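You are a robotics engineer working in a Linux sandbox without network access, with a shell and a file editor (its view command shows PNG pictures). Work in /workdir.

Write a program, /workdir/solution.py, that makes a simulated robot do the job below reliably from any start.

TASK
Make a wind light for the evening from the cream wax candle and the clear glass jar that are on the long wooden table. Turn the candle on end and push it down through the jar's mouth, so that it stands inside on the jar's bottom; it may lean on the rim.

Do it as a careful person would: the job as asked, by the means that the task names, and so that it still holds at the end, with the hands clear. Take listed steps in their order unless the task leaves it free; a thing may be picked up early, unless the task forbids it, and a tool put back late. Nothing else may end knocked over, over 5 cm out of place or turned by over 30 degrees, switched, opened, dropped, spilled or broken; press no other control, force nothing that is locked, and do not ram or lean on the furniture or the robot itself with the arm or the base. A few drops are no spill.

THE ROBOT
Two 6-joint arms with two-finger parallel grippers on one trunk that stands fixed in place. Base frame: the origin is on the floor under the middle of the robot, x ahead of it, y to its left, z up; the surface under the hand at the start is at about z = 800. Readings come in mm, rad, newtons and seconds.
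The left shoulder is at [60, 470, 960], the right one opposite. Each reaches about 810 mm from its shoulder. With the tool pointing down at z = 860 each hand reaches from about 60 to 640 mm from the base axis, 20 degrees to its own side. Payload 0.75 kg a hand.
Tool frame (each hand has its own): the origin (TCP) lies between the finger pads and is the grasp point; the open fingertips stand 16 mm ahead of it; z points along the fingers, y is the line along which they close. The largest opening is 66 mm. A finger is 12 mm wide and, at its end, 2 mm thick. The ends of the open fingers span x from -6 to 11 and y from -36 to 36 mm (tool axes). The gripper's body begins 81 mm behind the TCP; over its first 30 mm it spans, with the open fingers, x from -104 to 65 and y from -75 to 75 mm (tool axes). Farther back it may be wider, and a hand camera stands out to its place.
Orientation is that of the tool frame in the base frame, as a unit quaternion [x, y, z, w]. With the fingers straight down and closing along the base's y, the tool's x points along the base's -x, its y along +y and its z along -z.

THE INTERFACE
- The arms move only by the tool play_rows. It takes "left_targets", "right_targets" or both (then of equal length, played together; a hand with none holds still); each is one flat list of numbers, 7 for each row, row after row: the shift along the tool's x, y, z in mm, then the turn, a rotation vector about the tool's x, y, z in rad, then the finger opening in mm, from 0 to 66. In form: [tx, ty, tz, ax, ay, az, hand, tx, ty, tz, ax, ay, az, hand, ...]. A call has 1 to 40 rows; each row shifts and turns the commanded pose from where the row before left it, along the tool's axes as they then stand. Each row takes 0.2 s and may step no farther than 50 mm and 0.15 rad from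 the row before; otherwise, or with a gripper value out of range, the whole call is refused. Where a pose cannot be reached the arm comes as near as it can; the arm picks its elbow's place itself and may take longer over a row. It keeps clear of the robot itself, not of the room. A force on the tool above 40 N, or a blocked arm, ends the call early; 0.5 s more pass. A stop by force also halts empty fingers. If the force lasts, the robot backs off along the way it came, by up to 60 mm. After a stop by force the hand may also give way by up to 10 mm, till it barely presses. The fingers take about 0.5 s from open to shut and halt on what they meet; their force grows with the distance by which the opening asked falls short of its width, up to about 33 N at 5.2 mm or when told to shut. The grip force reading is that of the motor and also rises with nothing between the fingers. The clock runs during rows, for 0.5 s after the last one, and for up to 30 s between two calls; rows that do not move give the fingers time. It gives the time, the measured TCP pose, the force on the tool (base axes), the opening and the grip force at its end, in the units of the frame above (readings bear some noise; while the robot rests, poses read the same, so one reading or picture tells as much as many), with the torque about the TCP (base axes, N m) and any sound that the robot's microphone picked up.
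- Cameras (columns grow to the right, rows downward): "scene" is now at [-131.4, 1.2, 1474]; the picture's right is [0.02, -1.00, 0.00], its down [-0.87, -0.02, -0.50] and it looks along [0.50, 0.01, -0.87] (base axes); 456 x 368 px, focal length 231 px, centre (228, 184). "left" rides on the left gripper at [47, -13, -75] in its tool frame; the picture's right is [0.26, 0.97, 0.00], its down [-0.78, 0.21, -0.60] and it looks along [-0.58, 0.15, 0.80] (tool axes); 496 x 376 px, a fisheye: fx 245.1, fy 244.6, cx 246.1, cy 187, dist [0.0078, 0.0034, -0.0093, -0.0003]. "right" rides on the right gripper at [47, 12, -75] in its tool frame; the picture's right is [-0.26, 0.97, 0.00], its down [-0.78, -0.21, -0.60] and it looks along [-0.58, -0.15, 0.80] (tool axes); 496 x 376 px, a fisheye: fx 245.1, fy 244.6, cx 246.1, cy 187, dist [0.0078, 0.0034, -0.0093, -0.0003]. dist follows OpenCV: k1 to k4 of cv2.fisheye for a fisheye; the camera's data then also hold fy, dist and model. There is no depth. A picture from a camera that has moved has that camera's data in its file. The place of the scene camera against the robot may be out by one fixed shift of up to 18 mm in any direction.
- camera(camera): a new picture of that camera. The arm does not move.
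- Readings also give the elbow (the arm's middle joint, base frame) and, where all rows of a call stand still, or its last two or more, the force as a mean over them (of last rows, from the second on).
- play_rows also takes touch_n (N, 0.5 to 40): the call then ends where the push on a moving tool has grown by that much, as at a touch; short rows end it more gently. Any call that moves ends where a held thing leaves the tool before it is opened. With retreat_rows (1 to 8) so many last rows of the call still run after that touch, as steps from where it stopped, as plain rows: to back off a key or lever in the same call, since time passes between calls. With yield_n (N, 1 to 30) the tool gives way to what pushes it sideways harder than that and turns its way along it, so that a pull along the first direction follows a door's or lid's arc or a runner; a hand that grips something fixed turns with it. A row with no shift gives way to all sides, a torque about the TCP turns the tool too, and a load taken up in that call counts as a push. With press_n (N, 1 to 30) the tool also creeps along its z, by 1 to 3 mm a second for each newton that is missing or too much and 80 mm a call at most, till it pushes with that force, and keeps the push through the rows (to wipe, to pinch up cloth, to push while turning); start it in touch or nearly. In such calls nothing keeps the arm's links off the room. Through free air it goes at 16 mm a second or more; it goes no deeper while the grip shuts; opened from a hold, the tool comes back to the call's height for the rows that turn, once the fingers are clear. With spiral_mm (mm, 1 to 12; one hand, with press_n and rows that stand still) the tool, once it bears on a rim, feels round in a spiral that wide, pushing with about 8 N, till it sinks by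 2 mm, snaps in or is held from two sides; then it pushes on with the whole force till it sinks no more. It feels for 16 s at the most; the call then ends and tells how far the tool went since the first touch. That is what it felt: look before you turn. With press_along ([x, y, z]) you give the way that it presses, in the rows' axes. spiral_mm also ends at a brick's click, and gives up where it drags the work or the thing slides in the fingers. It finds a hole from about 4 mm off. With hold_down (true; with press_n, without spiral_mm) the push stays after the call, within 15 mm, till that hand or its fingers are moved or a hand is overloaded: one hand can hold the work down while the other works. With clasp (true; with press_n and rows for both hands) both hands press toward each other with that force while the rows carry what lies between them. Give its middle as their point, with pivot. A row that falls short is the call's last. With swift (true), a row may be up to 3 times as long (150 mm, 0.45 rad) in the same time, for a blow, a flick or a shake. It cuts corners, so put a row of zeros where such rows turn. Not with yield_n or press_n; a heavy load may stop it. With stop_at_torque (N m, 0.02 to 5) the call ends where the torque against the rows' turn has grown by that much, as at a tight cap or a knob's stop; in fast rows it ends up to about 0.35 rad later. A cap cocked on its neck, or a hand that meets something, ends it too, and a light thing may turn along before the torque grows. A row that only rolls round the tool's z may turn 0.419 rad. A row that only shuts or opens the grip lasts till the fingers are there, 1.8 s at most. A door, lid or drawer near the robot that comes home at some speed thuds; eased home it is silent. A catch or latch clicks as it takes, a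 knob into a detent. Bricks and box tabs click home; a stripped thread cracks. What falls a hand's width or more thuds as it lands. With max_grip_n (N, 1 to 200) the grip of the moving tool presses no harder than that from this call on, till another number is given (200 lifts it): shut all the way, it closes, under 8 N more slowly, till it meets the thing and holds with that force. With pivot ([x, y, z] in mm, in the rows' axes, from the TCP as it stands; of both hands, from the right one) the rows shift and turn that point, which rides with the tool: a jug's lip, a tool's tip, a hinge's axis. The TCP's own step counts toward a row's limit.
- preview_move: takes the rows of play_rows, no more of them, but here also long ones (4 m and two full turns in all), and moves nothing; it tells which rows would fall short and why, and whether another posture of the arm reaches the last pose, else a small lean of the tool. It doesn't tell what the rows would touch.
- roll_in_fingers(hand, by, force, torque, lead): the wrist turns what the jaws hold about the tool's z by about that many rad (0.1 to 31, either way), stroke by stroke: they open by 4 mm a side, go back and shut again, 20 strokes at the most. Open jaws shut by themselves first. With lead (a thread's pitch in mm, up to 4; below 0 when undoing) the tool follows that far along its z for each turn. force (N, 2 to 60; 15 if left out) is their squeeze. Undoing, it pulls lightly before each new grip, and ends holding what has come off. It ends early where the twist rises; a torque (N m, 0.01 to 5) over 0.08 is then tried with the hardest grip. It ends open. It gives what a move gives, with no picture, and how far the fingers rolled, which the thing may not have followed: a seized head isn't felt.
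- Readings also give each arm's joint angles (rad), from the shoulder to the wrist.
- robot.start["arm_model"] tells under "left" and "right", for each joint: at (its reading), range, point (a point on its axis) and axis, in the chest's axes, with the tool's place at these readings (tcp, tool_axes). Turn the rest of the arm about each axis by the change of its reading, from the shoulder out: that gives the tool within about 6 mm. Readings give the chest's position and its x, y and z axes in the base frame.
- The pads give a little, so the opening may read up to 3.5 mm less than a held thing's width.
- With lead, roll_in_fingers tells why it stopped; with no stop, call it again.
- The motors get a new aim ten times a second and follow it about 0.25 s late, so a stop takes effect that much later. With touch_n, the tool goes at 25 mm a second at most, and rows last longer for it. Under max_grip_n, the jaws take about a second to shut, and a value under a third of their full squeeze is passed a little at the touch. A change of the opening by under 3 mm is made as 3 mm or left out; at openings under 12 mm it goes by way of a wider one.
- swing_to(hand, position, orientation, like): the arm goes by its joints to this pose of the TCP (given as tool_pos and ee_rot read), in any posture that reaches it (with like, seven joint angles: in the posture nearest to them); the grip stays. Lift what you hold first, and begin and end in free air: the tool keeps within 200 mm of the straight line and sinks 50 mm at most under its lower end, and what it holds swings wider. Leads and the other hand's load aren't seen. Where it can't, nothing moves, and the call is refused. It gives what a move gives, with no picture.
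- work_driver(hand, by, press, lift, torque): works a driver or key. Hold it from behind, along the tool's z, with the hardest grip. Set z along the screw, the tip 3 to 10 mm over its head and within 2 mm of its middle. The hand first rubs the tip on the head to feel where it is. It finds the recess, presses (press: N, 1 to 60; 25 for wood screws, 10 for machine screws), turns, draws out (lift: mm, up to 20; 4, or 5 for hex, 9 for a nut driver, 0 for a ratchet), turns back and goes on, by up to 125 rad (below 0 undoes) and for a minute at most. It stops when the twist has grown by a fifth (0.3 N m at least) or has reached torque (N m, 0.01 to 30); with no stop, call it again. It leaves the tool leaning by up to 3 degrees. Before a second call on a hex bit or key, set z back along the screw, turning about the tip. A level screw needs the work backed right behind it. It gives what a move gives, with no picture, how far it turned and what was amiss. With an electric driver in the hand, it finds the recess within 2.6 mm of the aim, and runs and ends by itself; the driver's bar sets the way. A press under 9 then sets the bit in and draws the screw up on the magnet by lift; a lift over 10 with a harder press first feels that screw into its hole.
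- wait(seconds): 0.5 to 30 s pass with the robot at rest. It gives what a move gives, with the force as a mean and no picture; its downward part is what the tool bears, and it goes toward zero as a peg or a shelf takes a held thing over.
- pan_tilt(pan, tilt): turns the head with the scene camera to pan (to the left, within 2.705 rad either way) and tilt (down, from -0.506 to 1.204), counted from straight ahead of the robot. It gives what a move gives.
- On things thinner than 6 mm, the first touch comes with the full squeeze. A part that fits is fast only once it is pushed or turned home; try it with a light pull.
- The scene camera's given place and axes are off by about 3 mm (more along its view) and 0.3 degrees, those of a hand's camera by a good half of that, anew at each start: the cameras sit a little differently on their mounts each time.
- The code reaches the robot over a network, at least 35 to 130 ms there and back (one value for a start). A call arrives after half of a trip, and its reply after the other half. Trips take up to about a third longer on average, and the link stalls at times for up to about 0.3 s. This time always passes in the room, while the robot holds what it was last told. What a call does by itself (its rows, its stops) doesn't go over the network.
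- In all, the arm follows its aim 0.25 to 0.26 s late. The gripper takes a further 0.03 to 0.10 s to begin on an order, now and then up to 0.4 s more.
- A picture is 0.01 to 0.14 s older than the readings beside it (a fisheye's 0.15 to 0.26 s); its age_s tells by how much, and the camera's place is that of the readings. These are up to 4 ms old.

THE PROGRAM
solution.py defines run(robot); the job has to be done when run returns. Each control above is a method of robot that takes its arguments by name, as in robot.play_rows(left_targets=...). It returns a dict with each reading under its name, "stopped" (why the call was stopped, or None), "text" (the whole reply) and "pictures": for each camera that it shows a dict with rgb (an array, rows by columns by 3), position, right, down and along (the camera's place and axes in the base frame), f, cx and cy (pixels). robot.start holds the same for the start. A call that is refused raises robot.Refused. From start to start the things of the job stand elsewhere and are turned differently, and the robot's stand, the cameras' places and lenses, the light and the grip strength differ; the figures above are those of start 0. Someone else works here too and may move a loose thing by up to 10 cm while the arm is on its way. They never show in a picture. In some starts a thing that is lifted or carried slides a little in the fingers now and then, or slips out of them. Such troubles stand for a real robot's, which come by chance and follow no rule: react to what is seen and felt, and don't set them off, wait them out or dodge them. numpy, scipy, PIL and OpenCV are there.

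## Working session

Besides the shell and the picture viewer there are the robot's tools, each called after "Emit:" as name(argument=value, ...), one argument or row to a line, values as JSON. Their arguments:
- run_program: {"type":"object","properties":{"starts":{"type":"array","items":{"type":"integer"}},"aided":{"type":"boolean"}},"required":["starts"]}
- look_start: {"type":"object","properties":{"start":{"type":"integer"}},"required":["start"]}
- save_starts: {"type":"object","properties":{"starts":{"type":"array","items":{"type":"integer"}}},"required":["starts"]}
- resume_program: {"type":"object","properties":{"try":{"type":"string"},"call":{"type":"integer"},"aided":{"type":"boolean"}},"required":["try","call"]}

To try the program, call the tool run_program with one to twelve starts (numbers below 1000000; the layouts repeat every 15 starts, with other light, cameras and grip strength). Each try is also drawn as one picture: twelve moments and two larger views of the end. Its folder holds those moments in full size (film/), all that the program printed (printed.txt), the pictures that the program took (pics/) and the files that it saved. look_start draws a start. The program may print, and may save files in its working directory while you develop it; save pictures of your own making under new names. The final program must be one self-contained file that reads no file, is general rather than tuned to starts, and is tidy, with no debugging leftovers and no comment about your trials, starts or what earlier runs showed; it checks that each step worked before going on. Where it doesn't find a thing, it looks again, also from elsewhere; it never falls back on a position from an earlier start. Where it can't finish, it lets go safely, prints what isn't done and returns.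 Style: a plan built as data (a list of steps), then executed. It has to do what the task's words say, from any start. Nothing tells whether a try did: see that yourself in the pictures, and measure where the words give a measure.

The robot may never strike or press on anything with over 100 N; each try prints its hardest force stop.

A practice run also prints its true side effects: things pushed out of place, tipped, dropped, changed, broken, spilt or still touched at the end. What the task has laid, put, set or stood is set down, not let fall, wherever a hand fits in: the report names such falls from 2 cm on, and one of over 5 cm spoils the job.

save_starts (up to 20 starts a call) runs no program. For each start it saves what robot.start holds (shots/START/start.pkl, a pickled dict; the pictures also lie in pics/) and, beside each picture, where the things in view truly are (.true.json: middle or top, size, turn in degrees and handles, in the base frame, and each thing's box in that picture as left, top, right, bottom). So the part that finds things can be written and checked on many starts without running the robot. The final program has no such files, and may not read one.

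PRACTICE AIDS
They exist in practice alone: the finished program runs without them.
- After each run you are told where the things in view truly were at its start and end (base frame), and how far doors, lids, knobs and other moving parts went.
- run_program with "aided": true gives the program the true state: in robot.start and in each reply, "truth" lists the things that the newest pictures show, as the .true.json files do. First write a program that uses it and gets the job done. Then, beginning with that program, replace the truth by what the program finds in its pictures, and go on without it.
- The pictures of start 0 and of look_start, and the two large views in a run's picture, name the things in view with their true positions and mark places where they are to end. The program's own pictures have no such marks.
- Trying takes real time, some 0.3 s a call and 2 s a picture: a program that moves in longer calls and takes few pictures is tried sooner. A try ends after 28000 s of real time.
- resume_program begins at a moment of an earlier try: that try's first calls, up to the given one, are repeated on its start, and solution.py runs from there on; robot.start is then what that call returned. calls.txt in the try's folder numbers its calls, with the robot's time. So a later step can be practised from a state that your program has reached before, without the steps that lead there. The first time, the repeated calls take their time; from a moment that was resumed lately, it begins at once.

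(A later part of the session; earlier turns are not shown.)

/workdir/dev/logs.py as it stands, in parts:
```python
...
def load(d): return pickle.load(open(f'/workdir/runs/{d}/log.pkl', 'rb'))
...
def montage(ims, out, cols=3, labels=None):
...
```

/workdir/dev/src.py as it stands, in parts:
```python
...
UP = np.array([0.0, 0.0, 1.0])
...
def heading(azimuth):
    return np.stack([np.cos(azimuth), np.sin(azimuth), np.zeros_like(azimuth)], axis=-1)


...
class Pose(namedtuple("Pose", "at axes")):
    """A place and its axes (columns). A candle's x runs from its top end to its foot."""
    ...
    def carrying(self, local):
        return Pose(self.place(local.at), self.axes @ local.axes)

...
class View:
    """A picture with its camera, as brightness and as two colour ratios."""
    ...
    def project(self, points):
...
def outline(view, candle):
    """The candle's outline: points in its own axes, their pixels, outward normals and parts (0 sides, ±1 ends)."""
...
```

```bash
cd /workdir && cat dev/tail.py dev/logs.py; ls runs dev
```

```text
# ---- development recorder
import pickle as _pk, time as _time, contextlib as _cl, traceback as _tb
np.set_printoptions(precision=1, suppress=True, linewidth=220)
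_LOG, _STEP, _TRUE, _SHORT = [], ['start'], {}, []
class _Rec:
    def __init__(s, robot):
        s._r, s.start, s.Refused, s.now = robot, robot.start, robot.Refused, dict(robot.start)
        s.keep('start', robot.start, {})
    def keep(s, name, rep, kw):
        s.now.update(rep)
        for t in rep.get('truth', []) or []: _TRUE[t['name']] = t
        _LOG.append((_STEP[0], {**s.now, 'pictures': rep.get('pictures', {}), 'arm_model': None, 'call': name, 'kw': kw}))
    def __getattr__(s, name):
        def f(**kw):
            rep = getattr(s._r, name)(**kw); s.keep(name, rep, kw); return rep
        return f
def _fmt(v):
    if isinstance(v, Pose): return f'<{v.at} x{np.round(v.axes[:, 0] * 100)}>'
    return str(v)
def _wrap_step(name):
    f = globals()[name]
    def g(*a, **k):
        _STEP[0] = name; print('##', name, 'call', len(_LOG) - 1, [x.side if isinstance(x, Hand) else _fmt(x) for x in a[1:]])
        try: return f(*a, **k)
        except Setback as e:
            _SHORT.append(f'{name}: {str(e)[:60]}'); raise
    globals()[name] = g
for _n in 'survey draw_back hover_over_candle close_in grip_candle lift_candle lay_candle_down turn_on_end post_lookout centre_over_mouth enter_mouth push_to_bottom let_go check_wind_light'.split(): _wrap_step(_n)
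def _wrap_see(name):
    f = globals()[name]
    def g(*a, **k):
        t = _time.process_time(); _FIT.clear(); r = f(*a, **k)
        n = [i for i, (_, rep) in enumerate(_LOG) if any(p is getattr(a[0], 'lens', None) for p in rep['pictures'].values())]
        if n: _LOG[n[0]][1].setdefault('seen', []).append((name, [tuple(x) if isinstance(x, Pose) else x for x in a[1:]], tuple(r) if isinstance(r, Pose) else r))
        print('   ', name, n, _fmt(r), [np.round(x * 100) for x in _FIT], f'{_time.process_time() - t:.1f}s')
        if name == 'foot_offset' and 'wax candle' in _TRUE:
            c = _TRUE['wax candle']; tl, yw = np.radians([c['tilt'], c['yaw']])
            d = np.array([np.cos(yw) * np.cos(tl), np.sin(yw) * np.cos(tl), np.sin(tl)])
            print('      truth', c['centre'], c['tilt'], c['yaw'], c['foot_top_z'], _TRUE['jar']['top'], 'kin foot', foot(a[1].candle()))
        return r
    globals()[name] = g
_FIT = []; _fit = fit_candle
def fit_candle(*a):
    r = _fit(*a); _FIT.append(np.r_[r[1], contrast(a[0], r[0])]); return r
for _n in 'search_lying_candle track_lying_candle track_held_candle track_upright_candle candle_in_jar search_jar track_jar foot_offset'.split(): _wrap_see(_n)
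_play = Hand.play
def _p(s, poses):
    try: _play(s, poses)
    finally: print('  play', s.side[0], len(poses), 't', s.job.readings['clock'], s.pose().at, 'lag', s.pose().at - s.aim.at, 'F', s.read('force'), 'w', s.read('grip_width'))
Hand.play = _p
_run = run
def run(robot):
    with open('out.txt', 'w') as out:
        try:
            with _cl.redirect_stdout(out): _run(_Rec(robot))
        finally:
            _pk.dump(_LOG, open('log.pkl', 'wb'))
    print(_SHORT, open('out.txt').read().splitlines()[-1])
import pickle, numpy as np
from PIL import Image, ImageDraw
def load(d): return pickle.load(open(f'/workdir/runs/{d}/log.pkl', 'rb'))
def shots(log):
    for tag, rep in log:
        for c, p in rep.get('pictures', {}).items():
            yield tag, c, p, rep
def truth(rep, name):
    for t in rep.get('truth', []) or []:
        if t['name'] == name: return t
def montage(ims, out, cols=3, labels=None):
    ims = [Image.fromarray(i) if isinstance(i, np.ndarray) else i for i in ims]
    W, H = max(i.width for i in ims), max(i.height for i in ims)
    M = Image.new('RGB', (W * cols, H * -(-len(ims) // cols)))
    for k, i in enumerate(ims):
        i = i.convert('RGB')
        if labels: ImageDraw.Draw(i).text((2, 2), labels[k], fill=(0, 255, 255))
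        M.paste(i, (W * (k % cols), H * (k // cols)))
    M.save('/workdir/pics/' + out)
dev:
kin.py
logs.py
mont.py
probe1.py
probe2.py
probe_common.py
src.py
t1.py
t2.py
t3.py
t4.py
tail.py
vis.py

runs:
002_start0
003_start0
003_start1
003_start14
003_start3
003_start7
003_start8
004_start0
004_start1
004_start14
004_start3
004_start7
004_start8
```

```bash
cd /workdir && cat runs/004_start1/out.txt | cut -c1-210
```

```text
## draw_back call 0 []
## survey call 0 []
  play l 5 t 1.6 [ 335.6  428.  1096.7] lag [ 5.5 -2.  -3.3] F [12.3, -3.6, 6.8] w 65.9
  play r 19 t 6.0 [ 332.4 -431.1 1097.6] lag [ 2.3 -1.1 -2.4] F [13.3, 3.0, 9.9] w 65.9
    search_jar [4] [569.6 258.  800. ] [] 0.1s
    candle_in_jar [4] False [array([ 75.,  67., 100.,   2.]), array([ 75., 100., 100.,   3.]), array([ 79.,  67., 100.,   7.])] 0.1s
    search_lying_candle [4] <[450.4  34.4 808.7] x[18. 98. -0.]> [array([100., 100., 100.,  70.])] 0.1s
## hover_over_candle call 4 ['left', '<[450.4  34.4 808.7] x[-18. -98.   0.]>', '0.24434609527920614']
  play l 23 t 13.2 [473.3 161.6 962.8] lag [-0.3  2.9 -0.1] F [-16.7, 11.5, -3.5] w 65.9
    track_lying_candle [6] <[440.   52.5 814.4] x[-20. -98.  -7.]> [array([ 98.,  67., 100.,  59.]), array([94., 67., 56., 64.]), array([ 98.,  67., 100.,  59.])] 0.1s
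## close_in call 6 ['left', '0.24434609527920614']
  play l 5 t 15.1 [455.5 110.4 893.9] lag [3.2 2.  6.5] F [3.8, -2.7, 4.8] w 65.9
    track_lying_candle [8] <[437.6  49.2 811.7] x[-20. -98.  -7.]> [array([ 94., 100., 100.,  47.])] 0.0s
  play l 3 t 16.5 [450.7 106.1 850.2] lag [4.2 0.  6.5] F [4.6, -2.7, 4.7] w 45.9
    track_lying_candle [10] <[437.3  47.3 809. ] x[-20. -98.  -4.]> [array([100., 100., 100.,  49.])] 0.0s
## grip_candle call 10 ['left', '0.24434609527920614']
  play l 3 t 17.9 [448.4 106.8 827. ] lag [3.2 0.7 6.5] F [4.4, -3.0, 5.2] w 45.9
  play l 1 t 18.7 [448.4 106.4 822.7] lag [3.2 0.3 5.2] F [4.0, -1.7, 6.5] w 45.9
  play l 1 t 19.6 [448.3 105.6 819.8] lag [ 3.1 -0.6  5.3] F [4.1, -2.9, 5.0] w 45.9
  play l 1 t 20.4 [447.8 105.6 817.5] lag [ 2.6 -1.   6. ] F [4.5, -3.2, 4.8] w 45.9
  play l 1 t 21.2 [448.2 105.8 816.4] lag [ 2.8 -1.2  7.9] F [5.3, -3.3, 8.9] w 46.2
  play l 1 t 22.1 [448.5 105.8 816.4] lag [ 3.  -1.5 10.9] F [4.1, -2.8, 13.6] w 46.6
  play l 1 t 22.9 [448.7 105.8 816.3] lag [ 3.3 -1.8 13.8] F [2.1, 0.0, 17.1] w 47.0
    track_lying_candle [18] <[436.6  46.4 809.6] x[-20. -98.  -3.]> [array([67., 11.,  0., 57.]), array([77., 33., 33., 26.]), array([100., 100., 100.,  52.])] 0.0s
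  play l 3 t 24.5 [448.3 105.5 816.3] lag [ 2.9 -2.1 13.8] F [3.0, -1.0, 17.9] w 18.5
## lift_candle call 19 ['left']
  play l 5 t 26.2 [441.2 112.4 826.3] lag [ -4.2   4.8 -21.2] F [-2.3, 1.2, -8.8] w 18.5
    track_held_candle [21] <[-57.6  -1.6  19.9] x[-97.   1.  26.]> [array([ 88.,   0., 100.,  44.]), array([ 96., 100., 100.,  46.])] 0.0s
  play l 8 t 28.6 [444.9 107.8 977. ] lag [ -0.5   0.2 -19.4] F [-2.0, 1.1, -8.9] w 18.5
## turn_on_end call 22 ['left', '-0.9879094788095983']
  play l 48 t 39.5 [ 503.4  359.9 1103.4] lag [ 4.  -0.9 -8.4] F [15.3, 2.9, -0.5] w 18.5
    track_held_candle [25] <[-51.4  -0.5  17.8] x[-97.   0.  25.]> [array([ 88.,  44., 100., -22.]), array([ 85.,  56., 100., -16.]), array([ 90.,  67., 100., -22.]), array([ 81.,  11., 100., -12.])] 0.1s
## post_lookout call 25 ['right']
## centre_over_mouth call 25 ['left', '-0.9879094788095983']
  play l 7 t 41.8 [ 563.2  262.9 1095.3] lag [-3.3  1.4 -2.9] F [-14.5, 4.2, -2.2] w 18.5
    track_held_candle [27] <[-56.7  -0.8  20. ] x[-96.   1.  26.]> [array([ 90.,  56., 100., -22.]), array([ 35.,  44.,  67., -10.]), array([33., 33.,  0., -8.]), array([29., 56.,  0.,  7.])] 0.1s
    search_jar [28] [569.4 257.7 800. ] [] 0.2s
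    track_jar [29] None [] 0.0s
    track_upright_candle [28] [549.9 235.  915.6] [array([75., 56., 33., 13.]), array([ 73., 100.,  78.,  -0.]), array([73.,  0., 33., 28.])] 0.1s
    foot_offset [] [-47.6 -32.3 140.2] [array([75., 56., 33., 13.]), array([ 73., 100.,  78.,  -0.]), array([73.,  0., 33., 28.])] 0.3s
      truth [571.0, 257.0, 1038.0] 91 68.0 [948.0, 1128.0] [561.0, 269.0, 806.0] kin foot [565.9 257.8 945.3]
  play l 3 t 43.7 [ 613.7  293.3 1101.8] lag [-0.4 -0.5 -2.2] F [-17.8, -0.4, -4.6] w 18.5
    track_held_candle [31] <[-37.1  -4.3   7.4] x[-100.   -9.   -2.]> [array([ 69.,  89.,  33., -11.]), array([ 73.,  89.,  33., -13.]), array([ 75.,  78.,  67., -13.]), array([ 75.,  78.,  56., -12.])] 0.1s
    search_jar [32] [569.9 257.7 800. ] [] 0.1s
    track_jar [33] None [] 0.0s
    track_upright_candle [32] [617.6 272.1 961.7] [array([ 79.,   8., 100.,  24.]), array([ 79.,  33., 100.,  25.]), array([ 79.,   0., 100.,  24.])] 0.1s
    foot_offset [] [ 30.3   8.5 174.3] [array([ 79.,   8., 100.,  24.]), array([ 79.,  33., 100.,  25.]), array([ 79.,   0., 100.,  24.])] 0.2s
      truth [621.0, 288.0, 1044.0] 91 75.0 [954.0, 1135.0] [561.0, 269.0, 806.0] kin foot [608.6 321.3 977.6]
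  play l 2 t 45.6 [ 589.7  286.8 1081.3] lag [  6.    1.6 -14.7] F [18.6, 1.5, -1.5] w 18.5
    track_held_candle [35] <[-35.8  -3.2   6.3] x[-100.   -9.   -3.]> [array([67., 89., 33., -5.]), array([ 73.,  67.,  11., -12.]), array([67., 33., 22., -9.]), array([31., 67., 44., -8.])] 0.1s
    search_jar [36] [570.2 258.1 800. ] [] 0.1s
    track_jar [37] None [] 0.0s
    track_upright_candle [36] [588.4 266.2 941.7] [array([79., 33., 44., 28.]), array([69.,  0., 56., 27.]), array([79., 11., 67., 31.])] 0.1s
    foot_offset [] [  0.2   1.8 155.8] [array([79., 33., 44., 28.]), array([69.,  0., 56., 27.]), array([79., 11., 67., 31.])] 0.2s
      truth [595.0, 281.0, 1023.0] 90 38.0 [933.0, 1114.0] [561.0, 269.0, 806.0] kin foot [580.4 315.8 959.1]
## enter_mouth call 37 ['left']
  play l 4 t 47.7 [ 586.4  286.3 1073.2] lag [2.7 1.1 2.3] F [4.4, 1.0, 3.8] w 18.5
  play l 1 t 48.5 [ 585.5  286.1 1070.6] lag [1.8 0.9 4.7] F [4.1, 0.9, 4.9] w 18.5
  play l 1 t 49.4 [ 585.6  285.1 1066.6] lag [ 1.6 -0.2  5.7] F [3.7, 1.8, 5.4] w 18.5
  play l 1 t 50.2 [ 585.5  285.  1063.7] lag [ 1.3 -0.7  7.8] F [5.9, 0.2, 7.8] w 18.5
  play l 1 t 51.1 [ 585.9  285.1 1063.6] lag [ 1.4 -0.9 12.7] F [4.1, -0.1, 8.9] w 18.5
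  play l 1 t 52.0 [ 586.6  285.6 1063.4] lag [ 1.9 -0.8 17.5] F [3.7, -1.1, 11.4] w 18.5
Setback: the candle met the jar's rim.
## draw_back call 43 []
  play l 2 t 53.0 [ 586.5  285.5 1063.6] lag [ 1.8 -0.9 -2.9] F [-4.7, -0.1, -2.6] w 18.5
## survey call 44 []
    search_jar [46] [569.6 257.9 800. ] [] 0.1s
## turn_on_end call 46 ['left', '-0.987931518993288']
  play l 5 t 56.1 [ 503.9  362.2 1079.5] lag [ 4.4 -1.8 -7.2] F [15.0, 1.8, -3.2] w 18.5
    track_held_candle [48] <[-53.1  -4.7  10.3] x[-100.   -8.    5.]> [array([83., 33., 33., 16.]), array([65.,  0., 44., 17.]), array([75., 33., 89.,  6.]), array([ 62.,  58., 100.,   2.])] 0.1s
## post_lookout call 48 ['right']
## centre_over_mouth call 48 ['left', '-0.987931518993288']
  play l 7 t 58.3 [ 564.3  264.5 1097.3] lag [-0.9  0.5 -0.5] F [-15.2, 2.8, -2.4] w 18.5
    track_held_candle [50] <[-33.5  -2.8  10.8] x[-100.   -9.    2.]> [array([71., 78., 33.,  7.]), array([69., 11., 44.,  3.]), array([67., 67., 56., 11.]), array([52., 78.,  0.,  2.])] 0.1s
    search_jar [51] [570.4 258.7 800. ] [] 0.2s
    track_jar [52] None [] 0.0s
    track_upright_candle [51] [584.5 208.9 971.3] [array([60.,  0., 89., 21.]), array([88., 56., 89., 41.]), array([83., 56., 33., 31.])] 0.1s
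    foot_offset [] [ 11.6 -49.9 173. ] [array([60.,  0., 89., 21.]), array([88., 56., 89., 41.]), array([83., 56., 33., 31.])] 0.3s
      truth [577.0, 246.0, 1044.0] 104 103.0 [954.0, 1133.0] [561.0, 270.0, 806.0] kin foot [567.9 259.4 973.2]
  play l 3 t 60.3 [ 559.9  313.3 1081.3] lag [ 6.3 -0.6 -8.5] F [16.3, -1.0, -1.8] w 18.5
    track_held_candle [54] None [array([60., 11., 11.,  9.]), array([44., 56.,  0., -8.]), array([56., 11.,  0.,  7.]), array([62.,  0., 67., -1.])] 0.1s
    search_jar [55] [570.8 258.7 800. ] [] 0.1s
    track_jar [56] None [] 0.0s
    track_upright_candle [55] [574.4 261.9 947.4] [array([ 94., 100., 100.,  32.]), array([83., 92., 67., 25.]), array([ 92., 100., 100.,  31.])] 0.1s
    foot_offset [] [ -6.6  -0.2 155.4] [array([ 94., 100., 100.,  32.]), array([83., 92., 67., 25.]), array([ 92., 100., 100.,  31.])] 0.2s
      truth [570.0, 296.0, 1027.0] 104 99.0 [937.0, 1117.0] [561.0, 270.0, 806.0] kin foot [561.  308.6 957.1]
## enter_mouth call 56 ['left']
  play l 3 t 62.2 [ 555.4  313.5 1072. ] lag [ 1.8 -0.4  5.4] F [3.5, -0.3, 5.5] w 18.5
  play l 1 t 63.1 [ 554.9  314.  1066.4] lag [1.3 0.1 4.8] F [3.8, 0.8, 5.9] w 18.5
  play l 1 t 63.9 [ 555.4  314.  1061.4] lag [1.6 0.3 4.8] F [3.4, 0.2, 5.3] w 18.5
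  play l 1 t 64.8 [ 555.2  313.9 1056.8] lag [1.4 0.3 5.2] F [4.1, -0.3, 4.9] w 18.5
  play l 1 t 65.6 [ 555.5  313.6 1052. ] lag [1.6 0.1 5.4] F [3.0, -0.5, 6.0] w 18.5
  play l 1 t 66.4 [ 556.6  313.4 1046.4] lag [ 2.8 -0.   4.8] F [4.0, 0.3, 5.1] w 18.5
  play l 1 t 67.3 [ 555.6  313.2 1041.5] lag [ 2.1 -0.3  4.9] F [3.2, -0.1, 5.1] w 18.5
  play l 1 t 68.1 [ 554.9  312.9 1036. ] lag [ 1.5 -0.7  4.4] F [3.1, -1.0, 5.6] w 18.5
  play l 1 t 69.0 [ 555.4  313.1 1032.7] lag [ 1.8 -0.6  6.1] F [2.8, -0.3, 5.4] w 18.5
  play l 1 t 69.8 [ 555.1  312.8 1027.3] lag [ 1.5 -1.1  5.7] F [3.9, -0.6, 5.2] w 18.5
  play l 1 t 70.7 [ 555.3  313.  1022. ] lag [ 1.7 -1.1  5.4] F [3.5, -1.1, 5.3] w 18.5
  play l 1 t 71.5 [ 555.5  313.1 1016.1] lag [ 1.8 -1.1  4.5] F [3.2, -0.8, 5.7] w 18.5
    track_held_candle [69] <[-41.1  -0.5  17.8] x[-97.  -2.  22.]> [array([62., 33., 22.,  1.]), array([ 54.,   0., 100.,  -4.]), array([12.,  0., 56., 17.]), array([ 73.,  44., 100.,   0.])] 0.0s
    search_jar [70] [570.3 258.4 800. ] [] 0.1s
    track_jar [71] None [] 0.0s
    track_upright_candle [70] [573.5 263.  884.7] [array([ 79., 100., 100.,  29.]), array([ 79., 100., 100.,  29.]), array([ 81., 100., 100.,  31.])] 0.1s
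    foot_offset [] [ 2.2  4.5 85.5] [array([ 79., 100., 100.,  29.]), array([ 79., 100., 100.,  29.]), array([ 81., 100., 100.,  31.])] 0.2s
      truth [568.0, 297.0, 962.0] 104 105.0 [872.0, 1051.0] [561.0, 270.0, 806.0] kin foot [565.5 282.7 885.6]
  play l 1 t 73.0 [ 554.5  312.3 1014. ] lag [2.4 1.2 2.4] F [5.1, 1.0, 4.4] w 18.5
## push_to_bottom call 72 ['left']
  play l 8 t 75.2 [554.4 309.1 957.6] lag [ 2.3 -2.   3.5] F [4.0, -1.0, 5.1] w 18.5
  play l 1 t 76.0 [554.3 309.  953.5] lag [ 2.2 -2.1  3.4] F [3.2, 0.1, 5.6] w 18.5
  play l 1 t 76.9 [554.4 308.8 950.5] lag [ 2.2 -2.3  4.4] F [-2.2, 0.2, 6.5] w 18.5
  play l 1 t 77.7 [554.4 308.4 950.1] lag [ 2.2 -2.8  8. ] F [0.2, 0.0, 9.3] w 18.5
  play l 1 t 78.6 [554.4 308.5 950. ] lag [ 2.2 -2.9 11.9] F [-7.4, -0.8, 10.7] w 18.5
  play l 1 t 79.4 [554.7 308.6 949.6] lag [ 2.5 -3.  15.5] F [-10.0, -0.4, 13.9] w 18.5
    track_held_candle [79] <[-55.1  -0.9  20.2] x[-96.   0.  28.]> [array([ 83.,  33., 100.,  -1.]), array([ 73.,  44., 100.,   7.]), array([ 79.,  22., 100.,   6.]), array([ 77.,  33., 100., -15.])] 0.0s
## let_go call 79 ['left']
  play l 3 t 81.7 [554.7 308.4 949.7] lag [ 2.5 -3.2 15.6] F [0.6, -0.1, -0.9] w 65.5
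  play l 6 t 83.5 [516.2 368.9 926. ] lag [  2.5  -1.  -11.8] F [12.4, 0.9, -9.3] w 65.5
  play l 6 t 85.3 [ 515.9  369.6 1034.5] lag [  2.2  -0.3 -13.3] F [-1.5, -0.9, -9.0] w 65.5
## check_wind_light call 82 ['right']
    search_jar [83] [570.8 259.  800. ] [] 0.1s
    candle_in_jar [83] True [array([100., 100., 100.,  46.])] 0.0s
  play l 33 t 92.9 [ 331.6  429.9 1091.6] lag [ 1.5 -0.1 -8.4] F [0.6, -0.7, -8.9] w 65.5
The candle stands in the jar.
```

```bash
cd /workdir && head -70 runs/004_start14/out.txt | cut -c1-230
```

```text
## draw_back call 0 []
## survey call 0 []
  play l 15 t 3.6 [ 333.   428.9 1097.6] lag [ 2.9 -1.  -2.4] F [12.5, -2.9, 6.4] w 66.0
  play r 10 t 6.1 [ 333.5 -429.3 1096.6] lag [ 3.5  0.7 -3.4] F [12.0, 2.7, 5.4] w 66.0
    search_jar [4] [477.4 154.7 800. ] [] 0.1s
    candle_in_jar [4] False [array([58., 11., 78., 11.]), array([ 58.,  11., 100.,   1.]), array([ 60.,   0., 100.,   5.])] 0.1s
    search_lying_candle [4] <[ 360.8 -202.8  808.7] x[28. 96. -0.]> [array([100., 100., 100.,  67.])] 0.1s
## hover_over_candle call 4 ['right', '<[ 360.8 -202.8  808.7] x[28. 96. -0.]>', '0.12217304763960307']
  play r 17 t 11.6 [ 332.2 -306.2  972.9] lag [ 1.2 -0.2  6.4] F [1.0, 0.2, 6.9] w 66.0
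    track_lying_candle [6] <[ 348.8 -218.8  818.2] x[24. 97. -9.]> [array([100., 100., 100.,  49.])] 0.0s
## close_in call 6 ['right', '0.12217304763960307']
  play r 5 t 13.3 [ 336.3 -275.4  891.8] lag [3.1 0.3 6.1] F [2.9, -0.2, 6.5] w 66.0
    track_lying_candle [8] <[ 353.8 -215.7  810.7] x[25. 97. -6.]> [array([100., 100., 100.,  61.])] 0.0s
  play r 3 t 14.5 [ 338.8 -272.1  849.9] lag [2.9 0.9 6.8] F [2.4, 1.1, 6.8] w 46.0
    track_lying_candle [10] <[ 354.5 -215.5  808.1] x[25. 97. -4.]> [array([100., 100., 100.,  47.])] 0.0s
## grip_candle call 10 ['right', '0.12217304763960307']
  play r 3 t 15.8 [ 339.7 -271.2  825.3] lag [2.7 2.5 5.9] F [1.2, 0.8, 5.7] w 46.0
  play r 1 t 16.5 [ 339.6 -271.2  822.3] lag [2.6 2.5 5.9] F [2.6, 2.3, 6.8] w 46.0
  play r 1 t 17.3 [ 340.1 -271.1  818.9] lag [3.1 2.6 5.5] F [1.8, 1.2, 6.4] w 46.0
  play r 1 t 18.0 [ 340.1 -271.2  818. ] lag [3.2 2.5 7.6] F [0.1, -1.2, 15.5] w 46.1
  play r 1 t 18.8 [ 340.3 -271.2  818. ] lag [ 3.5  2.5 10.6] F [-2.1, -3.6, 23.7] w 46.4
  play r 1 t 19.6 [ 340.6 -271.2  817.9] lag [ 4.   2.5 13.5] F [-0.3, -5.2, 33.9] w 46.6
    track_lying_candle [17] None [array([ 96.,   0., 100.,  58.]), array([58.,  0., 11., 52.]), array([ 65.,   0., 100.,  52.])] 0.0s
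Setback: the candle is not between the fingers.
## draw_back call 17 []
  play r 11 t 22.4 [ 334.8 -274.1  955.7] lag [-1.8 -0.4 -9.8] F [1.0, -0.2, -8.9] w 46.0
## survey call 18 []
  play r 17 t 26.4 [ 330.6 -428.8 1091.6] lag [ 0.6  1.2 -8.4] F [1.6, 1.5, -7.7] w 66.0
    search_jar [21] [477.2 154.9 800. ] [] 0.1s
    candle_in_jar [21] False [array([ 58.,  11., 100.,  10.]), array([ 62.,   0., 100.,   5.]), array([ 56.,   0., 100.,   0.])] 0.1s
    search_lying_candle [21] <[ 360.7 -202.9  808.7] x[27. 96. -0.]> [array([100., 100., 100.,  67.])] 0.1s
## hover_over_candle call 21 ['right', '<[ 360.7 -202.9  808.7] x[27. 96. -0.]>', '0.12217304763960307']
  play r 17 t 31.7 [ 331.7 -306.2  971.3] lag [ 0.4 -0.1  4.8] F [3.0, 0.3, 6.2] w 66.0
    track_lying_candle [23] <[ 349.  -218.1  816.5] x[24. 97. -8.]> [array([100., 100., 100.,  53.])] 0.0s
## close_in call 23 ['right', '0.12217304763960307']
  play r 5 t 33.4 [ 336.9 -274.1  890.7] lag [2.7 1.1 5.4] F [1.5, -0.5, 6.6] w 66.0
    track_lying_candle [25] <[ 353.6 -215.2  809.3] x[25. 97. -6.]> [array([100., 100., 100.,  62.])] 0.0s
  play r 3 t 34.6 [ 338.8 -270.7  847.5] lag [2.6 2.7 5.2] F [1.7, 1.7, 6.3] w 46.0
    track_lying_candle [27] <[ 355.3 -215.4  808.1] x[25. 97. -4.]> [array([100., 100., 100.,  45.])] 0.0s
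## grip_candle call 27 ['right', '0.12217304763960307']
  play r 3 t 35.9 [ 341.3 -271.7  827.1] lag [3.4 3.6 6.1] F [0.8, 1.8, 6.4] w 46.0
  play r 1 t 36.6 [ 341.  -271.6  823.8] lag [3.1 3.7 5.8] F [2.2, 1.3, 6.2] w 46.0
  play r 1 t 37.4 [ 340.8 -271.9  820.5] lag [2.8 3.4 5.5] F [1.8, 1.7, 6.9] w 46.0
  play r 1 t 38.2 [ 341.1 -271.8  817.8] lag [2.9 3.4 5.8] F [2.0, 0.3, 10.9] w 46.1
  play r 1 t 38.9 [ 341.4 -271.8  817.7] lag [3.2 3.4 8.7] F [-2.6, -1.8, 20.4] w 46.4
  play r 1 t 39.7 [ 341.8 -271.7  817.9] lag [ 3.6  3.5 11.9] F [-2.8, -4.1, 31.6] w 46.8
  play r 1 t 40.9 [ 341.5 -271.6  817.8] lag [0. 0. 0.] F [1.2, 0.9, 5.6] w 46.6
Setback: stopped in row 1 (right hand): the force on the tool passed its limit at 46 N (the readings are from after the stop); the commanded pose is now the measured one.
## draw_back call 34 []
  play r 11 t 43.6 [ 340.4 -273.1  968.3] lag [ -1.1  -1.5 -10.5] F [1.4, -0.1, -8.7] w 46.0
## survey call 35 []
  play r 17 t 47.6 [ 330.6 -429.7 1092.1] lag [ 0.6  0.3 -7.9] F [0.7, 1.1, -8.7] w 66.0
    search_jar [38] [477.2 154.8 800. ] [] 0.2s
    candle_in_jar [38] False [array([56., 11., 78., 12.]), array([ 60.,   0., 100.,   6.]), array([ 58.,   0., 100.,   3.])] 0.1s
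    search_lying_candle [38] <[ 360.7 -202.8  808.7] x[27. 96.  0.]> [array([100., 100., 100.,  67.])] 0.1s
## hover_over_candle call 38 ['right', '<[ 360.7 -202.8  808.7] x[27. 96.  0.]>', '0.12217304763960307']
  play r 17 t 53.2 [ 334.4 -308.4  970.8] lag [ 3.  -2.3  4.3] F [0.2, -1.1, 5.8] w 66.0
    track_lying_candle [40] <[ 349.2 -218.2  816.6] x[24. 97. -7.]> [array([100., 100., 100.,  50.])] 0.0s
## close_in call 40 ['right', '0.12217304763960307']
  play r 5 t 54.9 [ 335.4 -273.3  890.8] lag [ 3.5 -0.2  5.4] F [1.7, -1.1, 7.0] w 66.0
    track_lying_candle [42] <[ 353.2 -215.1  810.3] x[25. 97. -6.]> [array([100., 100., 100.,  61.])] 0.0s
  play r 3 t 56.1 [ 337.9 -269.9  848.6] lag [2.9 2.1 5. ] F [1.7, 1.7, 6.9] w 46.0
    track_lying_candle [44] <[ 355.3 -215.2  808.1] x[25. 97. -4.]> [array([100., 100., 100.,  48.])] 0.0s
## grip_candle call 44 ['right', '0.12217304763960307']
  play r 3 t 57.4 [ 340.8 -272.9  825.9] lag [3.1 1.6 4.6] F [1.4, 1.9, 7.0] w 46.0
  play r 1 t 58.1 [ 340.9 -272.8  823. ] lag [3.2 1.7 4.7] F [0.6, 1.7, 6.9] w 46.0
  play r 1 t 58.9 [ 341.5 -272.4  820.3] lag [3.9 2.2 5. ] F [0.7, 2.3, 6.3] w 46.0
  play r 1 t 59.7 [ 341.  -273.2  818.1] lag [3.6 1.5 5.8] F [1.7, 2.2, 7.6] w 46.0
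  play r 1 t 60.4 [ 341.2 -273.2  818. ] lag [3.8 1.4 8.7] F [-0.6, -1.9, 16.7] w 46.3
  play r 1 t 61.2 [ 341.5 -273.3  817.9] lag [ 4.3  1.2 11.6] F [-0.3, -1.9, 27.3] w 46.6
```

```bash
cd /workdir && cat > dev/show.py <<'EOF'
import sys; sys.path.insert(0, '/workdir/dev')
import numpy as np, cv2, logs, src
from src import *
def overlay(rep, cam, zoom=1):
    p = rep['pictures'][cam]; v = View(p); im = cv2.resize(p['rgb'], None, fx=zoom, fy=zoom, interpolation=cv2.INTER_CUBIC).copy()
    def dots(px, col):
        for x, y in px:
            if abs(x) < 1e4 and abs(y) < 1e4: cv2.circle(im, (int(round((x + .5) * zoom - .5)), int(round((y + .5) * zoom - .5))), 1, col, -1)
    for name, a, r in rep.get('seen', []):
        if r is None or r is False or r is True: continue
        if name == 'track_held_candle': dots(outline(v, Pose(*a[0]).carrying(Pose(*r)))[1], (255, 0, 255))
        elif name in ('track_lying_candle', 'search_lying_candle'): dots(outline(v, Pose(*r))[1], (255, 0, 255))
        elif name == 'track_upright_candle': dots(v.project(r[None]), (255, 0, 0))
        elif name in ('search_jar', 'track_jar'):
            a_ = np.linspace(0, 6.28, 30); dots(v.project(r + 44 * heading(a_)), (0, 255, 0)); dots(v.project(r + 39 * heading(a_) + UP * 116), (0, 255, 0))
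    return im
if __name__ == '__main__':
    log = logs.load(sys.argv[1]); ims, lab = [], []
    for n in map(int, sys.argv[2:]):
        tag, rep = log[n]
        for c in rep['pictures']: ims.append(overlay(rep, c)); lab.append(f'{n} {tag} {c}')
    logs.montage(ims, 'm.png', 3, lab)
EOF
python dev/show.py 004_start1 21 25 27 28 29 31 32 48 51
```

```text
(no output)
```

View /workdir/pics/m.png

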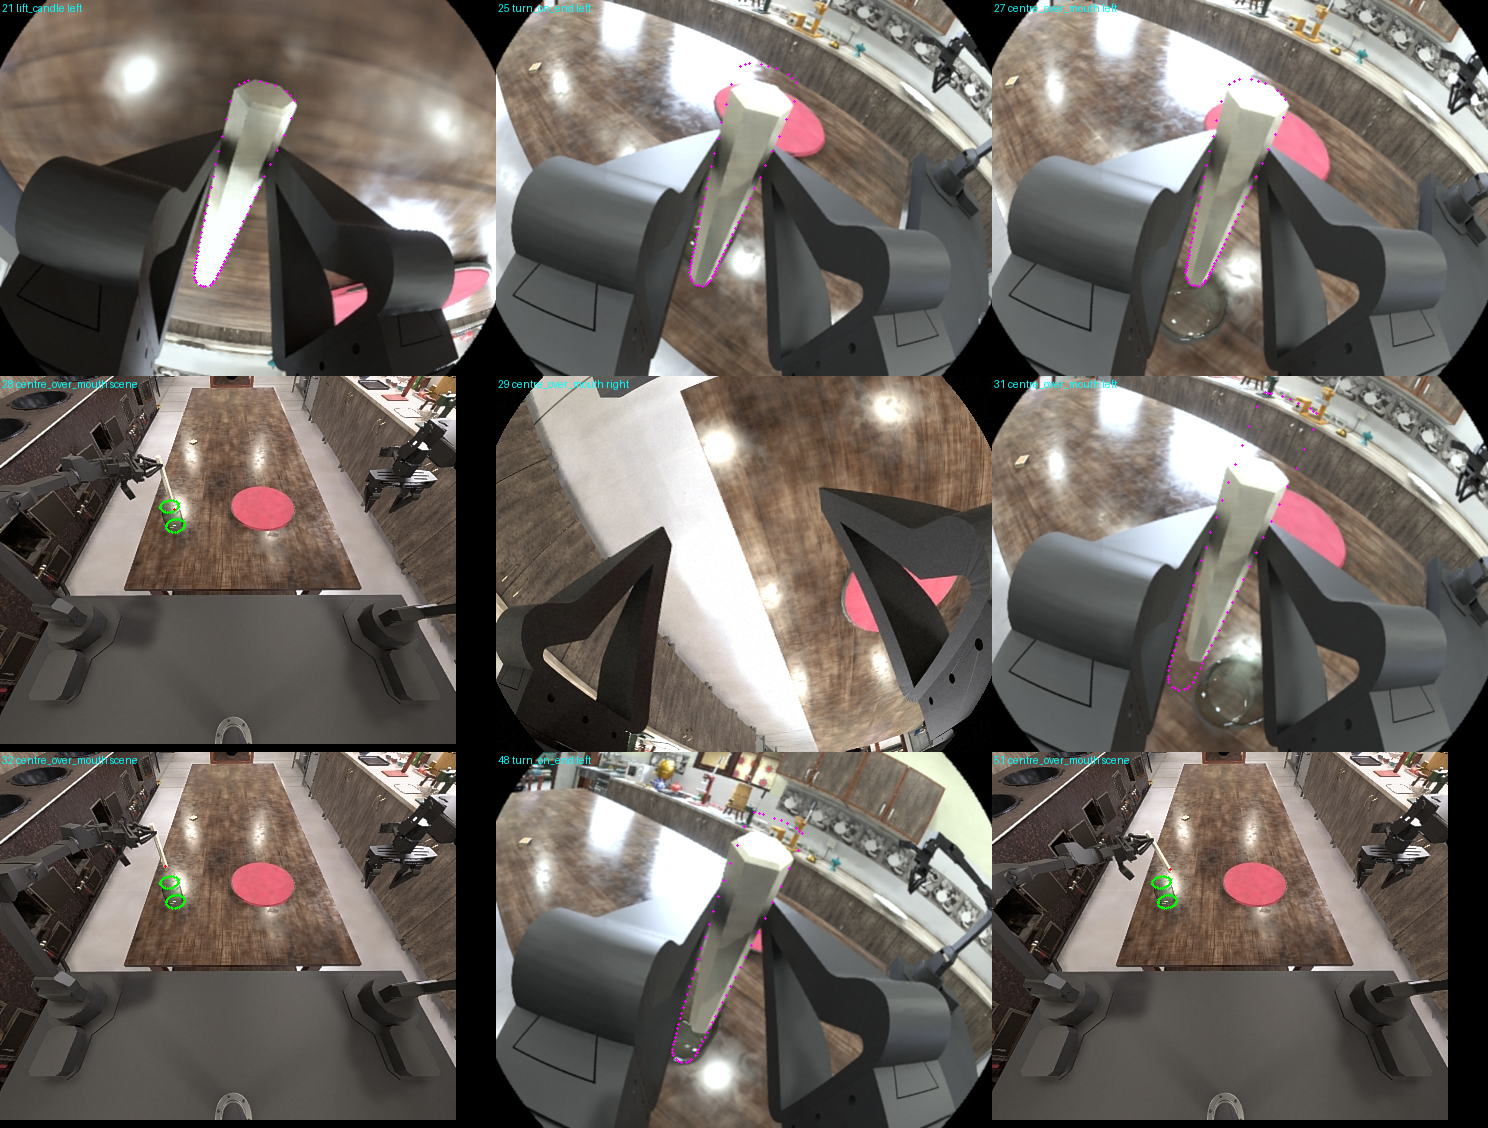

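```bash
cd /workdir && grep -v "^  play" runs/004_start7/out.txt | cut -c1-200 | sed -n 14,120p
```

```text
## lift_candle call 21 ['right']
    track_held_candle [23] <[-53.6   0.8  24.7] x[-95.   1.  30.]> [array([ 96., 100., 100.,  46.])] 0.0s
## lay_candle_down call 24 ['right', '<[320.  -40.  808.7] x[-50.  87.   0.]>']
## draw_back call 39 []
## survey call 40 []
    search_jar [43] [486.8 310.6 800. ] [] 0.1s
    candle_in_jar [43] False [array([ 60.,  78., 100., -19.]), array([ 42.,   0., 100.,  -3.]), array([ 42.,  33., 100.,  -8.])] 0.1s
    search_lying_candle [43] <[333.3 -25.6 808.7] x[-38.  92.  -0.]> [array([100., 100., 100.,  68.])] 0.1s
## hover_over_candle call 43 ['left', '<[333.3 -25.6 808.7] x[ 38. -92.   0.]>', '0.24434609527920614']
    track_lying_candle [45] <[329.  -36.  819.5] x[ 43. -90.  -4.]> [array([100.,  78., 100.,  65.]), array([100.,  67., 100.,  66.]), array([85., 22., 44., 35.])] 0.1s
## close_in call 45 ['left', '0.24434609527920614']
    track_lying_candle [47] <[331.6 -38.  812.8] x[ 44. -90.  -2.]> [array([100., 100., 100.,  64.])] 0.0s
    track_lying_candle [49] <[333.3 -35.6 810.6] x[ 44. -90.  -1.]> [array([100., 100., 100.,  35.])] 0.0s
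    track_lying_candle [51] <[333.9 -33.6 810.1] x[ 44. -90.  -1.]> [array([100., 100., 100.,  29.])] 0.0s
## grip_candle call 51 ['left', '0.24434609527920614']
    track_lying_candle [59] <[335.9 -35.2 811.9] x[ 44. -90.   0.]> [array([ 98., 100., 100.,  24.])] 0.0s
## lift_candle call 60 ['left']
    track_held_candle [62] <[-58.5  -0.3  22. ] x[-98.   1.  22.]> [array([ 94.,  89., 100.,  25.])] 0.0s
## turn_on_end call 63 ['left', '-0.8734753116026']
    track_held_candle [66] <[-58.1  -2.   21.9] x[-98.   1.  22.]> [array([ 88.,  89., 100.,  -2.])] 0.0s
## post_lookout call 66 ['right']
## centre_over_mouth call 66 ['left', '-0.8734753116026']
    track_held_candle [68] <[-58.1  -2.2  22.1] x[-98.   1.  22.]> [array([90., 22., 89., 15.]), array([85., 33., 89., 20.]), array([90., 33., 89., 17.]), array([ 88.,  33., 100.,  17.])] 0.1s
    search_jar [69] [487.  310.7 800. ] [] 0.2s
    track_jar [70] None [] 0.0s
    track_upright_candle [69] [479.2 306.9 949.9] [array([ 65., 100., 100.,   3.]), array([ 56.,  33., 100.,  -2.]), array([ 58.,  44., 100.,  -5.])] 0.1s
    foot_offset [] [-13.7  -6.7 155.3] [array([ 65., 100., 100.,   3.]), array([ 56.,  33., 100.,  -2.]), array([ 58.,  44., 100.,  -5.])] 0.3s
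      truth [478.0, 306.0, 1041.0] 88 72.0 [950.0, 1132.0] [483.0, 297.0, 806.0] kin foot [482.8 310.9 956.5]
    track_held_candle [72] <[-55.2  -2.5  21.6] x[-98.   1.  21.]> [array([ 90.,  33., 100.,  13.]), array([ 88.,  33., 100.,  16.]), array([ 88.,  33., 100.,  16.]), array([ 83.,  22., 100.,  18.])] 
    search_jar [73] [486.8 310.7 800. ] [] 0.1s
    track_jar [74] None [] 0.0s
    track_upright_candle [73] [462.1 305.7 908.1] [array([54., 44., 78., -4.]), array([ 60.,  11., 100.,  -2.]), array([60., 22., 78., -2.])] 0.1s
    foot_offset [] [-60.4 -23.6 144.6] [array([54., 44., 78., -4.]), array([ 60.,  11., 100.,  -2.]), array([60., 22., 78., -2.])] 0.2s
      truth [492.0, 312.0, 1032.0] 88 75.0 [941.0, 1123.0] [483.0, 297.0, 806.0] kin foot [495.7 317.4 951.4]
    track_held_candle [76] None [array([ 85.,  22., 100.,  11.]), array([ 83.,  22., 100.,  14.]), array([ 83.,  22., 100.,  14.]), array([ 81.,  11., 100.,  12.])] 0.1s
    search_jar [77] [487.1 310.9 800. ] [] 0.2s
    track_jar [78] None [] 0.0s
    track_upright_candle [77] [557.7 338.3 952.1] [array([ 77., 100., 100.,  10.]), array([56., 67., 33.,  3.]), array([ 54.,  33., 100.,   0.])] 0.1s
    foot_offset [] [ 69.2  26.7 153.3] [array([ 77., 100., 100.,  10.]), array([56., 67., 33.,  3.]), array([ 54.,  33., 100.,   0.])] 0.3s
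      truth [553.0, 333.0, 1035.0] 88 73.0 [944.0, 1125.0] [483.0, 297.0, 806.0] kin foot [557.9 339.3 953.5]
    track_held_candle [80] <[-58.5  -2.   22. ] x[-98.   0.  22.]> [array([ 88.,  22., 100.,  14.]), array([ 88.,  56., 100.,  17.]), array([ 85.,  33., 100.,  17.]), array([ 94.,  22., 100.,  11.])] 
    search_jar [81] [486.  310.3 800. ] [] 0.2s
    track_jar [82] None [] 0.0s
    track_upright_candle [81] [488.  321.9 933.2] [array([ 60.,   0., 100.,  15.]), array([ 62.,   0., 100.,  15.]), array([ 60.,   0., 100.,  15.])] 0.1s
    foot_offset [] [  2.   11.5 133.2] [array([ 60.,   0., 100.,  15.]), array([ 62.,   0., 100.,  15.]), array([ 60.,   0., 100.,  15.])] 0.2s
      truth [490.0, 307.0, 1018.0] 88 91.0 [927.0, 1108.0] [483.0, 297.0, 806.0] kin foot [494.1 312.1 933.2]
    track_held_candle [84] None [array([ 85.,  22., 100.,  14.]), array([ 94.,  22., 100.,  10.]), array([ 92.,  11., 100.,  10.]), array([ 96.,  22., 100.,   8.])] 0.1s
    search_jar [85] [486.9 311.  800. ] [] 0.1s
    track_jar [86] None [] 0.0s
    track_upright_candle [85] [458.1 306.8 911.1] [array([ 65.,  11., 100.,  28.]), array([71., 33., 89., 30.]), array([71., 33., 89., 29.])] 0.1s
    foot_offset [] [-53.3 -17.2 136.1] [array([ 65.,  11., 100.,  28.]), array([71., 33., 89., 30.]), array([71., 33., 89., 29.])] 0.2s
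      truth [486.0, 297.0, 1026.0] 87 101.0 [935.0, 1116.0] [483.0, 297.0, 806.0] kin foot [488.1 301.8 940.9]
Setback: the candle does not come to rest over the jar's mouth.
## draw_back call 87 []
## survey call 87 []
    search_jar [89] [486.9 311.  800. ] [] 0.1s
## turn_on_end call 89 ['left', '-0.8730880823245253']
    track_held_candle [91] <[-59.   -2.3  20.1] x[-97.  -1.  26.]> [array([ 90.,  89., 100.,  -7.])] 0.0s
## post_lookout call 91 ['right']
## centre_over_mouth call 91 ['left', '-0.8730880823245253']
    track_held_candle [93] <[-58.8  -2.6  20.2] x[-97.  -1.  26.]> [array([ 92., 100., 100.,   4.])] 0.0s
    search_jar [94] [487.1 310.7 800. ] [] 0.1s
    track_jar [95] None [] 0.0s
    track_upright_candle [94] [477.6 316.5 954.3] [array([ 81.,  67., 100.,   8.]), array([ 96.,  83., 100.,  16.]), array([ 85., 100.,  89.,   3.])] 0.1s
    foot_offset [] [-10.3   5.3 155.1] [array([ 81.,  67., 100.,   8.]), array([ 96.,  83., 100.,  16.]), array([ 85., 100.,  89.,   3.])] 0.2s
      truth [477.0, 306.0, 1040.0] 91 68.0 [949.0, 1130.0] [483.0, 297.0, 806.0] kin foot [481.6 310.4 955.3]
    track_held_candle [97] <[-59.2  -2.4  20.4] x[-97.  -1.  26.]> [array([ 90., 100., 100.,  19.])] 0.0s
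    search_jar [98] [487.2 310.9 800. ] [] 0.1s
    track_jar [99] None [] 0.0s
    track_upright_candle [98] [461.  303.6 911.2] [array([ 79.,  44., 100.,  11.]), array([ 81.,  67., 100.,   5.]), array([ 88.,  83., 100.,   9.])] 0.1s
    foot_offset [] [-55.3 -22.5 140.9] [array([ 79.,  44., 100.,  11.]), array([ 81.,  67., 100.,   5.]), array([ 88.,  83., 100.,   9.])] 0.2s
      truth [488.0, 300.0, 1031.0] 91 69.0 [941.0, 1122.0] [483.0, 297.0, 806.0] kin foot [492.8 304.2 946.4]
    track_held_candle [101] <[-58.6  -3.2  19.4] x[-96.  -1.  26.]> [array([ 88.,  56., 100.,   2.]), array([ 88.,  56., 100.,   3.]), array([ 88.,  56., 100.,   2.]), array([ 85.,   0., 100.,   2.])]
    search_jar [102] [487.4 311.2 800. ] [] 0.1s
    track_jar [103] None [] 0.0s
    track_upright_candle [102] [534.4 347.1 946.6] [array([ 52., 100.,  67.,  -3.]), array([ 33.,  44.,   0., -13.]), array([50., 89., 56., -5.])] 0.1s
    foot_offset [] [ 39.7  31.8 152.9] [array([ 52., 100.,  67.,  -3.]), array([ 33.,  44.,   0., -13.]), array([50., 89., 56., -5.])] 0.2s
      truth [545.0, 324.0, 1039.0] 91 70.0 [948.0, 1129.0] [483.0, 297.0, 806.0] kin foot [549.4 328.8 954.4]
    track_held_candle [105] <[-59.   -2.7  19.5] x[-96.  -1.  26.]> [array([ 92., 100., 100.,   0.])] 0.0s
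    search_jar [106] [487.1 311.2 800. ] [] 0.1s
    track_jar [107] None [] 0.0s
    track_upright_candle [106] [507.2 308.3 934.6] [array([ 77.,  33., 100.,  21.]), array([ 77.,  33., 100.,  24.]), array([ 75.,  44., 100.,  20.])] 0.1s
    foot_offset [] [ 19.1  -3.5 135.5] [array([ 77.,  33., 100.,  21.]), array([ 77.,  33., 100.,  24.]), array([ 75.,  44., 100.,  20.])] 0.2s
      truth [510.0, 292.0, 1020.0] 89 89.0 [930.0, 1111.0] [483.0, 297.0, 806.0] kin foot [513.3 297.1 935.7]
    track_held_candle [109] <[-59.3  -2.8  19.3] x[-97.  -1.  26.]> [array([ 90., 100., 100.,  -4.])] 0.0s
    search_jar [110] [487.3 310.7 800. ] [] 0.1s
    track_jar [111] None [] 0.0s
    track_upright_candle [110] [462.  299.8 912.1] [array([ 83.,  44., 100.,  15.]), array([ 77.,  22., 100.,  15.]), array([ 79.,  89., 100.,  15.])] 0.1s
    foot_offset [] [-54.5 -26.  141.8] [array([ 83.,  44., 100.,  15.]), array([ 77.,  22., 100.,  15.]), array([ 79.,  89., 100.,  15.])] 0.2s
      truth [491.0, 294.0, 1032.0] 90 84.0 [941.0, 1122.0] [483.0, 297.0, 806.0] kin foot [494.9 298.2 947.3]
Setback: the candle does not come to rest over the jar's mouth.
## draw_back call 112 []
## survey call 112 []
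    search_jar [114] [487.1 311.2 800. ] [] 0.1s
## turn_on_end call 114 ['left', '-0.8729844460723077']
    track_held_candle [116] <[-59.1  -2.8  19.3] x[-97.  -1.  26.]> [array([ 85., 100., 100., -11.])] 0.0s
## post_lookout call 116 ['right']
## centre_over_mouth call 116 ['left', '-0.8729844460723077']
    track_held_candle [118] <[-58.9  -2.7  20.1] x[-97.  -1.  26.]> [array([ 94., 100., 100.,   4.])] 0.0s
    search_jar [119] [486.1 310.  800. ] [] 0.2s
    track_jar [120] None [] 0.0s
    track_upright_candle [119] [459.  311.6 934. ] [array([ 85., 100., 100.,   3.]), array([90., 89., 89.,  9.]), array([ 83., 100., 100.,   4.])] 0.1s
    foot_offset [] [-46.4  -8.9 153. ] [array([ 85., 100., 100.,   3.]), array([90., 89., 89.,  9.]), array([ 83., 100., 100.,   4.])] 0.3s
      truth [478.0, 306.0, 1041.0] 90 75.0 [951.0, 1132.0] [483.0, 297.0, 806.0] kin foot [481.7 310.8 956.8]
    track_held_candle [122] <[-58.9  -3.2  19.8] x[-97.  -1.  26.]> [array([ 88., 100., 100.,   7.])] 0.0s
    search_jar [123] [487.5 311.1 800. ] [] 0.2s
    track_jar [124] None [] 0.0s
```

```bash
cd /workdir && cat > dev/show2.py <<'EOF'
import sys; sys.path.insert(0, '/workdir/dev')
from show import *
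ims, lab = [], []
for d in sys.argv[1:]:
    log = logs.load(d); k = 0
    for n, (tag, rep) in enumerate(log):
        if 'scene' in rep['pictures'] and tag in ('centre_over_mouth', 'enter_mouth'):
            k += 1
            if k > 6: break
            p = rep['pictures']['scene']; v = View(p)
            jar = [r for nm, a, r in rep['seen'] if nm == 'search_jar'][0]
            if jar is None: continue
            c = v.project(jar + UP * 150).astype(int)
            im = np.pad(p['rgb'], ((60, 60), (60, 60), (0, 0)))[c[1] + 5:c[1] + 105, c[0] + 20:c[0] + 100]
            im = cv2.resize(im, None, fx=3, fy=3, interpolation=cv2.INTER_CUBIC).copy()
            for nm, a, r in rep['seen']:
                if nm == 'track_upright_candle' and r is not None:
                    q = (v.project(r) - c + [40, 55] + .5) * 3
                    cv2.circle(im, tuple(int(x) for x in q), 2, (255, 0, 0), -1)
            ims.append(im); lab.append(f'{d[4:]} {n}')
logs.montage(ims, 'm.png', 6, lab)
EOF
python dev/show2.py 004_start0 004_start1 004_start7 004_start8
```

```text
(no output)
```

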